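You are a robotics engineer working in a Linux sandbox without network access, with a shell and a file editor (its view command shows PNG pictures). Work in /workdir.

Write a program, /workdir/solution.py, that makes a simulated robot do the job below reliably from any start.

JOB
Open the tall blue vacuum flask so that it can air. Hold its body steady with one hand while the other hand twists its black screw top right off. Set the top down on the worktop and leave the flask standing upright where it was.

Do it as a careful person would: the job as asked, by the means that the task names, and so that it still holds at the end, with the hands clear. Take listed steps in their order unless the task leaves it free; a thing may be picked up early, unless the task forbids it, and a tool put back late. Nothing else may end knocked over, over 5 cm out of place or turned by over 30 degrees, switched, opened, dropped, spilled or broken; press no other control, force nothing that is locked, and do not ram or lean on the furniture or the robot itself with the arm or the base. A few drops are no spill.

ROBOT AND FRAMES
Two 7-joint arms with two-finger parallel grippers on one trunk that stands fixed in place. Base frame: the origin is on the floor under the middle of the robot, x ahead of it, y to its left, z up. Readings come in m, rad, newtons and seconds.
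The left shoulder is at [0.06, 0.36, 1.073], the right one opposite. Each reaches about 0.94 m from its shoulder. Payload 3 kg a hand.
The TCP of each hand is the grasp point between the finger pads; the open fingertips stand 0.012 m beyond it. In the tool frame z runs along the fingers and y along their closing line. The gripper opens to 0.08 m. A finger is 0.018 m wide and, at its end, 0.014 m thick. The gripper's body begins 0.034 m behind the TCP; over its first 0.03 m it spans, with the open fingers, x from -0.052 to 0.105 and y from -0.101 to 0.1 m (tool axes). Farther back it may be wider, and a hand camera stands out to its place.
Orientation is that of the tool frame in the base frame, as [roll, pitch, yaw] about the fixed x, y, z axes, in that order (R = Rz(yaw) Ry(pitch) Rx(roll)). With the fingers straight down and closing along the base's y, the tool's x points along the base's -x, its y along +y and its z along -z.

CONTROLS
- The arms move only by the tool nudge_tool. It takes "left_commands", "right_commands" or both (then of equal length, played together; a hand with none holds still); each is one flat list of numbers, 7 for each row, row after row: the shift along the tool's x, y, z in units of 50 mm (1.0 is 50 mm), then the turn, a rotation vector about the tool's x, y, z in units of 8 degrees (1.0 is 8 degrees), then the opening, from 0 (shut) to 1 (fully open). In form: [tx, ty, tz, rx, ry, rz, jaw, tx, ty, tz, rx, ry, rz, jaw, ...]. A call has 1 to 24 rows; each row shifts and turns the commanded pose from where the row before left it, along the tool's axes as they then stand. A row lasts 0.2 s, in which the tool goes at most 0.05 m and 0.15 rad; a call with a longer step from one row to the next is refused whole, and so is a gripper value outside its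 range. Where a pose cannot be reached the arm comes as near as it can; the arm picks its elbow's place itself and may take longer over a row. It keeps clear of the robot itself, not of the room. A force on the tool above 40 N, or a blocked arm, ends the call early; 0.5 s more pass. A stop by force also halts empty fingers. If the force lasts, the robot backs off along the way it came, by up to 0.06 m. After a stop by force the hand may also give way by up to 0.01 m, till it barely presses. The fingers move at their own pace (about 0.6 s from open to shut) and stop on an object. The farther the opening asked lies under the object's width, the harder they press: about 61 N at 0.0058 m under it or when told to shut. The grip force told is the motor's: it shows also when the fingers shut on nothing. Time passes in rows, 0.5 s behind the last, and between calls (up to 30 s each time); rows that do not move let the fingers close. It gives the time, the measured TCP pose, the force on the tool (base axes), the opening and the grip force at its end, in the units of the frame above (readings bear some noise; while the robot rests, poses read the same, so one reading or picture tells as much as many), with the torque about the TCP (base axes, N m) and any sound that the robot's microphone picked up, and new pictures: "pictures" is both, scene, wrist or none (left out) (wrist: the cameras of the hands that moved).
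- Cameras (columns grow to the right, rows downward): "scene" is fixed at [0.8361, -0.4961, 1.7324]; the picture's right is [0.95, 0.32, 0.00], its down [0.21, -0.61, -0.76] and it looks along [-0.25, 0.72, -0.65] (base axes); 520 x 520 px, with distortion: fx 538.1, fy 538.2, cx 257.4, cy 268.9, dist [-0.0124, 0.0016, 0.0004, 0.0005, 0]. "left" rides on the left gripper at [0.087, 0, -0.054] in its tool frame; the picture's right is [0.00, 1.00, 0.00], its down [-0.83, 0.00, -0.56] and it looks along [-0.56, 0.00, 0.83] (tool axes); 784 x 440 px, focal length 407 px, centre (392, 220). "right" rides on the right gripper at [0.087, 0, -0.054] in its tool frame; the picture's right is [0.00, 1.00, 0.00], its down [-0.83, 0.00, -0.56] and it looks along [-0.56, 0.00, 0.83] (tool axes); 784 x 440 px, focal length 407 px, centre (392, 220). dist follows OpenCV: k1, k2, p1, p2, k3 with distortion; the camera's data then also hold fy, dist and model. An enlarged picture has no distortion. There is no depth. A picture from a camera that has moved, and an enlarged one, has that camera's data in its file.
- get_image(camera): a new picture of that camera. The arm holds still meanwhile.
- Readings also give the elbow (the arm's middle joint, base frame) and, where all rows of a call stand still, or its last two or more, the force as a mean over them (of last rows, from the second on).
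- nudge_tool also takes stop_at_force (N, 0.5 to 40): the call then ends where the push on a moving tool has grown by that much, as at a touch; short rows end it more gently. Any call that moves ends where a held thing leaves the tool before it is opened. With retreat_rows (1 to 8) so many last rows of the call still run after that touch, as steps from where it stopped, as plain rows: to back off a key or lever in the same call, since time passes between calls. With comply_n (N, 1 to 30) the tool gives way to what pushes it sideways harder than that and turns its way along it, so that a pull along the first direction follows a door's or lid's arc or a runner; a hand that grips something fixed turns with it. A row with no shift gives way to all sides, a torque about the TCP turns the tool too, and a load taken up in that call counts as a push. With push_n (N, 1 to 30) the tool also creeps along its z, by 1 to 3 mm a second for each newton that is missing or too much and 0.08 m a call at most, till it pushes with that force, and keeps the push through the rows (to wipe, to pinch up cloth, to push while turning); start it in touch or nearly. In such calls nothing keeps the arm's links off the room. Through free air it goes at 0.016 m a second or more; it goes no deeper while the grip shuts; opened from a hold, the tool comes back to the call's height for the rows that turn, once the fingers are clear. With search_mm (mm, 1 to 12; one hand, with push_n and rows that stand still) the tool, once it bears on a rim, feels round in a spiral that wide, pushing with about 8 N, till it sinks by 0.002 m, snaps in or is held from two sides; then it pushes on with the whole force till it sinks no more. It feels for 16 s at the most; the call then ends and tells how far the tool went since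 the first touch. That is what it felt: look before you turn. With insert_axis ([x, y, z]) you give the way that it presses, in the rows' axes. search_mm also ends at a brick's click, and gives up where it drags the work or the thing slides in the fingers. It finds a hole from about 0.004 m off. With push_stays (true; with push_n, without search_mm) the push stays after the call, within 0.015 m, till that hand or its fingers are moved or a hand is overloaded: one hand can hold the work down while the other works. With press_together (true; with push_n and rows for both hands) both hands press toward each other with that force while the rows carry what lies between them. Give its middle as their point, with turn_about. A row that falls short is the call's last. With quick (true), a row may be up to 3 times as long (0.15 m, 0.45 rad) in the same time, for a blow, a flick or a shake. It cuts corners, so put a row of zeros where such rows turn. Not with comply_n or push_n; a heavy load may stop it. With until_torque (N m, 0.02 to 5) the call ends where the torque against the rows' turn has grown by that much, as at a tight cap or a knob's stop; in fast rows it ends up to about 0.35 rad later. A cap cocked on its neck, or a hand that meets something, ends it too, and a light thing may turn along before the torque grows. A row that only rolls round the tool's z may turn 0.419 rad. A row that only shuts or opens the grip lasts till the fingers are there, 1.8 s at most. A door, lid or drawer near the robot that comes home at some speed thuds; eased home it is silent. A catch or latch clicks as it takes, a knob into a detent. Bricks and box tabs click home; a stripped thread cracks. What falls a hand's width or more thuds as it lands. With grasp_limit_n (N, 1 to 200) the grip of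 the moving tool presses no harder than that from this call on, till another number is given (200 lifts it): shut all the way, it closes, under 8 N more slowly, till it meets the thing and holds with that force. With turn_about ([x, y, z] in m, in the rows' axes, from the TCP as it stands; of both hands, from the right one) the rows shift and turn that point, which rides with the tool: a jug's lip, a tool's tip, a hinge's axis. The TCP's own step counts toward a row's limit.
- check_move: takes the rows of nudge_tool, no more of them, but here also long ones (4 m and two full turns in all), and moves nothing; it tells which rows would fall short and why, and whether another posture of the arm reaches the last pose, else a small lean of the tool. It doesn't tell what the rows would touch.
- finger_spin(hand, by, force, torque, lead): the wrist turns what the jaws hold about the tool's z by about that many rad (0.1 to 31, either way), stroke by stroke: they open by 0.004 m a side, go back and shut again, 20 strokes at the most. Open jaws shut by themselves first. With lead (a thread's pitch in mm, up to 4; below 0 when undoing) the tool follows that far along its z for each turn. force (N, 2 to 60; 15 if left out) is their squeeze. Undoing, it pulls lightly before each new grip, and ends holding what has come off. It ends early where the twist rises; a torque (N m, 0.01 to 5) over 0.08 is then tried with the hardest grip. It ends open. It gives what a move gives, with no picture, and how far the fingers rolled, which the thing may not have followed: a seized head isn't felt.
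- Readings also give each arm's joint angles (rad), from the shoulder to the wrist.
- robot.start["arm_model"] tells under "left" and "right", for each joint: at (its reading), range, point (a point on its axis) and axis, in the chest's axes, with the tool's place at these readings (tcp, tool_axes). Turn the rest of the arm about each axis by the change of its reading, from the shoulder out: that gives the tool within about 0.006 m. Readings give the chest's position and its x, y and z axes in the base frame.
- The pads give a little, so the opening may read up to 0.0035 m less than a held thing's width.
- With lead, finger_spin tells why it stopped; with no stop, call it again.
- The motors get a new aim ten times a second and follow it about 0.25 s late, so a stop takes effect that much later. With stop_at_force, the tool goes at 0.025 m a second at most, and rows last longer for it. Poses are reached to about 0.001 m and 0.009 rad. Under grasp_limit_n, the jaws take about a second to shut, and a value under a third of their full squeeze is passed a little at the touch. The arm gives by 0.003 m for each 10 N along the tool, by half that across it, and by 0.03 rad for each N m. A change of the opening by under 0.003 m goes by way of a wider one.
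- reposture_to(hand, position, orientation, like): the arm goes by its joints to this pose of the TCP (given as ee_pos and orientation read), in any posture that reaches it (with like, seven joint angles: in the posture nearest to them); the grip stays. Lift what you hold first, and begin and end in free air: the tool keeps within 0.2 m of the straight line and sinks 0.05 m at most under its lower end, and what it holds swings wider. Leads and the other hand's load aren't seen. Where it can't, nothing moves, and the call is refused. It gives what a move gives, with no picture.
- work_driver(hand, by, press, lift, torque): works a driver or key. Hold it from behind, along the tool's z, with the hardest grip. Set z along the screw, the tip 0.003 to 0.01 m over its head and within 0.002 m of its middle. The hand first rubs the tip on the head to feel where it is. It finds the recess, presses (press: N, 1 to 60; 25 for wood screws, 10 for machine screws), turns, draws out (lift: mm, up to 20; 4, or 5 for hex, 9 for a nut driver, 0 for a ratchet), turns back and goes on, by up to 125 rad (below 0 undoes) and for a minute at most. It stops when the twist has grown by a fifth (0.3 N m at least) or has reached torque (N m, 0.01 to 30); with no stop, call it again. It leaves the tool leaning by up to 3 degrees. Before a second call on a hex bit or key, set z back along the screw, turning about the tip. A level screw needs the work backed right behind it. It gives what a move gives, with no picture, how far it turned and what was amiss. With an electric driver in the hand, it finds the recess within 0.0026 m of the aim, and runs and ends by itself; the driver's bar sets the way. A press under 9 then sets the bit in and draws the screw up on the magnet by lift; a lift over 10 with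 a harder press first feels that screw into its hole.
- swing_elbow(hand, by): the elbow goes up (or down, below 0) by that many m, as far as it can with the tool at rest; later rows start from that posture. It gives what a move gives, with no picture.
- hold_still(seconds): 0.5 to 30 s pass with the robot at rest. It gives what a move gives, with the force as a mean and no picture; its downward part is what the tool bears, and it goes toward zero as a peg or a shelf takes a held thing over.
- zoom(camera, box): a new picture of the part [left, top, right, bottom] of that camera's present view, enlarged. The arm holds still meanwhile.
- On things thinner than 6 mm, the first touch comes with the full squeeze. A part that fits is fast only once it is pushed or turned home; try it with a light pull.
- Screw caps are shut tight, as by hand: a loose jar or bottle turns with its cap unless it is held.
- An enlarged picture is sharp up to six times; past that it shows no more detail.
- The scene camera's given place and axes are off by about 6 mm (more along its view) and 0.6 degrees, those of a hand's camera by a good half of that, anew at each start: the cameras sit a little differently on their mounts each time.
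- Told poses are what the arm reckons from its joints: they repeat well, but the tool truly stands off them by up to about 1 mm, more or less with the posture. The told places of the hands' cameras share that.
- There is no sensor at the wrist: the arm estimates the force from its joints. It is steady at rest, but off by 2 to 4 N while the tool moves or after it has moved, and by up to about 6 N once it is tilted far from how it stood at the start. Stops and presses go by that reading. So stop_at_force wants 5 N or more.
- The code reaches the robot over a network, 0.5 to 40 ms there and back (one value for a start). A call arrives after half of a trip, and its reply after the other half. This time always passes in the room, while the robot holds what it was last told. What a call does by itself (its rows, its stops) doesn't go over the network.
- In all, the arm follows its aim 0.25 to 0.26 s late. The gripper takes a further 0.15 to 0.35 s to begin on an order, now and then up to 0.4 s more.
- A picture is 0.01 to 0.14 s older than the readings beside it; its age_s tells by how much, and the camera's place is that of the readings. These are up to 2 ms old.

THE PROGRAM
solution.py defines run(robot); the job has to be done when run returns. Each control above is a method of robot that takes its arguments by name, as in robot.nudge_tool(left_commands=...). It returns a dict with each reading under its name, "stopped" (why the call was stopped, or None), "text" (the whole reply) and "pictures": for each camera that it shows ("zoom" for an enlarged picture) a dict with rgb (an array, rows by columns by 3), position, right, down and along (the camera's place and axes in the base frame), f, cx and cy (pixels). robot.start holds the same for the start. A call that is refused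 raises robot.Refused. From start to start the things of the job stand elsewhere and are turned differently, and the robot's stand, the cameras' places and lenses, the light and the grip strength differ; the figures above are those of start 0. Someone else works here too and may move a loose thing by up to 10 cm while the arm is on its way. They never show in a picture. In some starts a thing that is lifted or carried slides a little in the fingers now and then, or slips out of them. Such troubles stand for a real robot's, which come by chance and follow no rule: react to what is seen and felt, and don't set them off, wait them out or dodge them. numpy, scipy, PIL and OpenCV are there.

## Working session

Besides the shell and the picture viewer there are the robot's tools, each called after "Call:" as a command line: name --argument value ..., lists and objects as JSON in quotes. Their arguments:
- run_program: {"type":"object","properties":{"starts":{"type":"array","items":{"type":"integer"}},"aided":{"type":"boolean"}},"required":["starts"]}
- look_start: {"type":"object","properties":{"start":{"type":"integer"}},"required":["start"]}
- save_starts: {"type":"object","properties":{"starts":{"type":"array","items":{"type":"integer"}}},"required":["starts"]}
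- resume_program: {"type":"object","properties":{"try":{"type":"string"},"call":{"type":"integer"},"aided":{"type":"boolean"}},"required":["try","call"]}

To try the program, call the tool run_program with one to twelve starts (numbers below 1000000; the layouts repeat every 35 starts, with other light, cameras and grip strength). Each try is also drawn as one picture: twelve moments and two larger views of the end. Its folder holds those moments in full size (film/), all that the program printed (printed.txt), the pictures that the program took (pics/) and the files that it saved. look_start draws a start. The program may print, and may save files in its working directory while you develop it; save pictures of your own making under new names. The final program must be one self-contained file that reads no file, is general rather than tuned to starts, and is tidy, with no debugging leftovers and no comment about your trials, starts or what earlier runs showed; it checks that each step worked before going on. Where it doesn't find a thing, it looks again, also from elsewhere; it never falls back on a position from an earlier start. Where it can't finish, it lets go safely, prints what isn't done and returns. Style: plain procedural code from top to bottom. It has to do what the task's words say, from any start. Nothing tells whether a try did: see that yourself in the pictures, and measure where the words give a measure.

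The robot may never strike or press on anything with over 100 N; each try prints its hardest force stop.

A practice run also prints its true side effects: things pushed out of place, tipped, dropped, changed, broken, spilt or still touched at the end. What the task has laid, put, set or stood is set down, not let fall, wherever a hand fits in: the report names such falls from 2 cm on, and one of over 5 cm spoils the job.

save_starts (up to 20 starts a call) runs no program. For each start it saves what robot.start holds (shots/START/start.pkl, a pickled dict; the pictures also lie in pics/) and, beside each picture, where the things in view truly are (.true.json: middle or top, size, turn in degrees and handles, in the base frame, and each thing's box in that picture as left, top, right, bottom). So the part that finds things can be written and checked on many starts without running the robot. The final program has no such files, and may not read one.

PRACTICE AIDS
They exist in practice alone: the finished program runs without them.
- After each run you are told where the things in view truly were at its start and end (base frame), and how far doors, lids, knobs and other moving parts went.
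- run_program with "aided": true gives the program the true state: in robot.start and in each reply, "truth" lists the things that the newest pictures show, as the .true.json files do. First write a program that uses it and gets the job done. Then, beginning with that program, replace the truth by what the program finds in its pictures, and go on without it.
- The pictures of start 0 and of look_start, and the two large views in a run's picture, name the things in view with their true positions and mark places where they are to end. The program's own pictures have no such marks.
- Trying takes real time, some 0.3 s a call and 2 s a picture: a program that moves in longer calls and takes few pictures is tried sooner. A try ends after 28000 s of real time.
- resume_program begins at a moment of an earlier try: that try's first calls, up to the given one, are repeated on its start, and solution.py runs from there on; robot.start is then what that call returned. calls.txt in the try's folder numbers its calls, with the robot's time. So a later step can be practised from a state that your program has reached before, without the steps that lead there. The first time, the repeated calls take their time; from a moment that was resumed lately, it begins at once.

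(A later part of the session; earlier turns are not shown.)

View /workdir/dev/a.png

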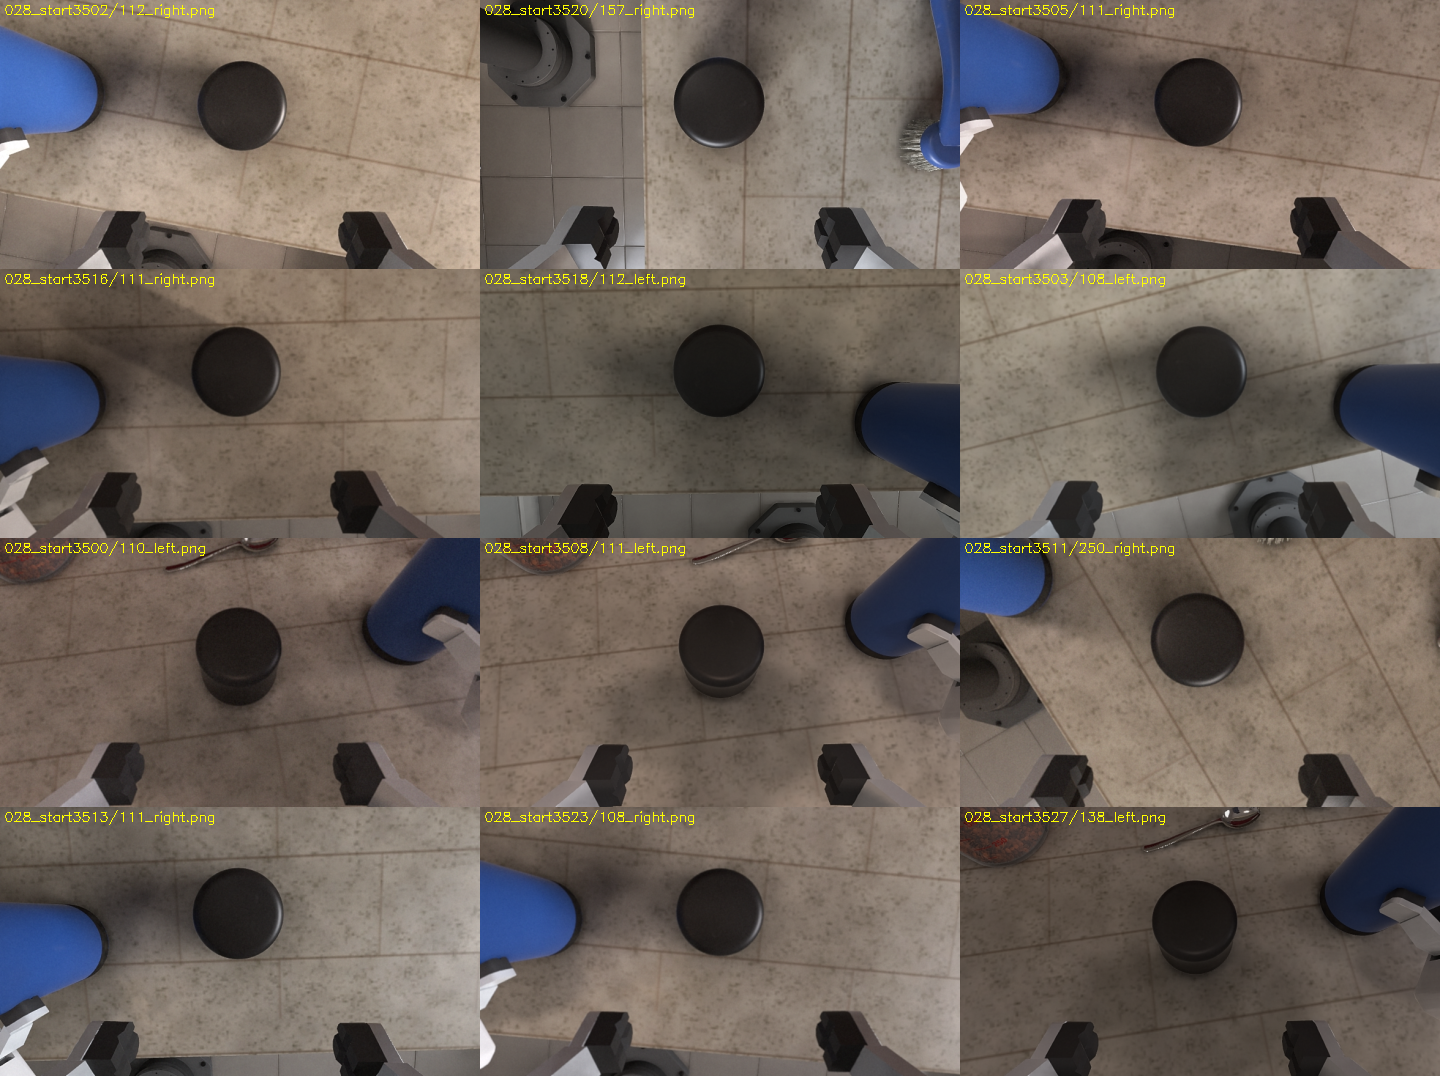

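View /workdir/dev/b.png

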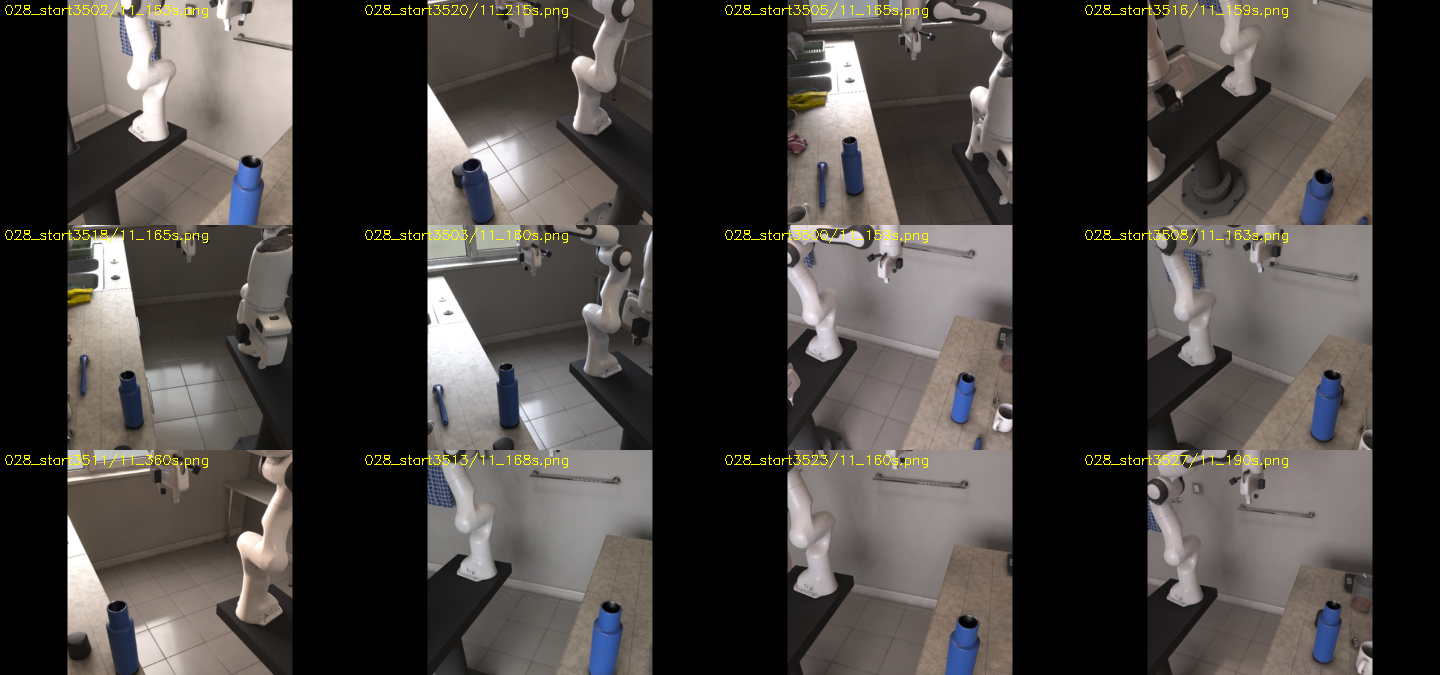

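View /workdir/dev/c.png

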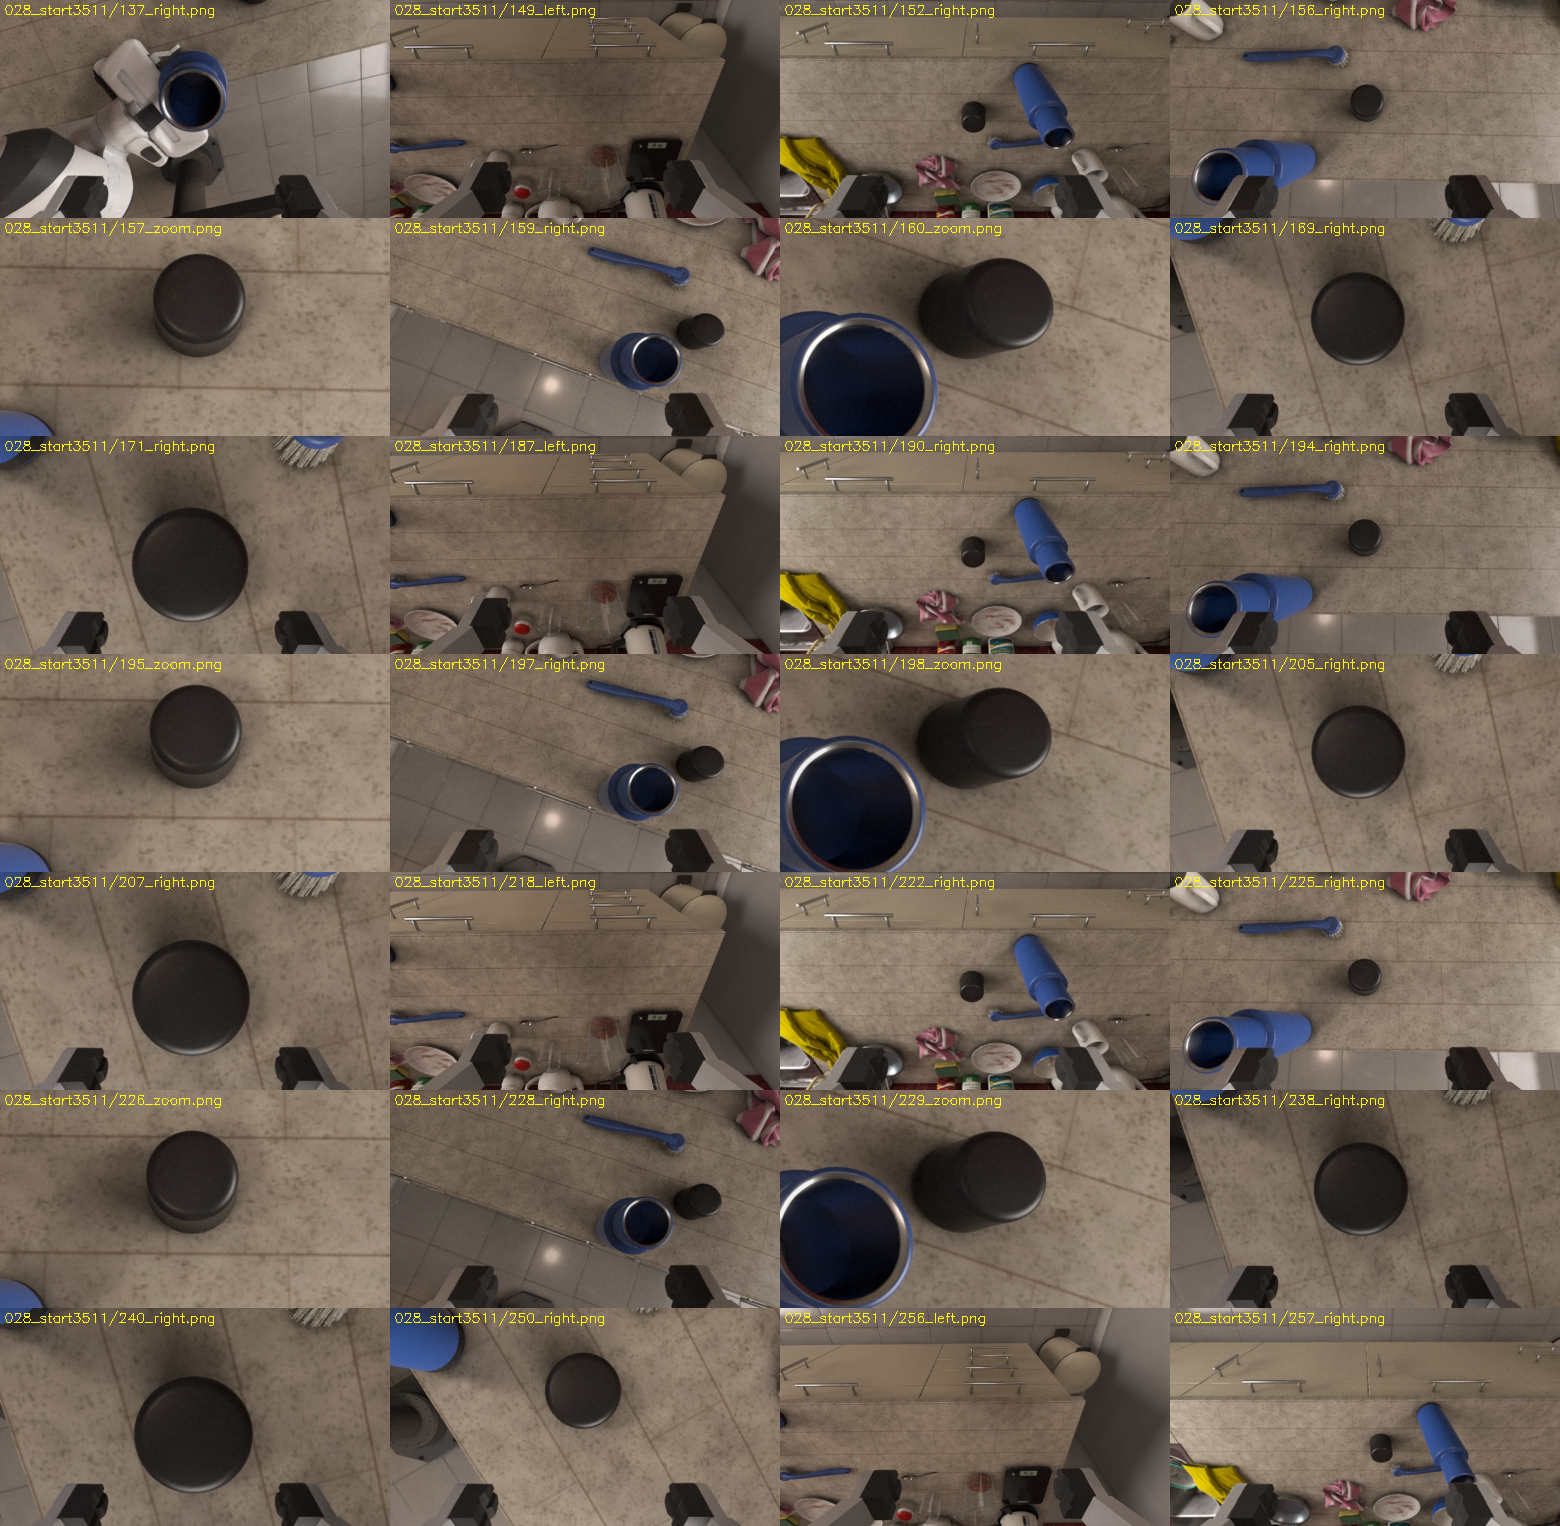

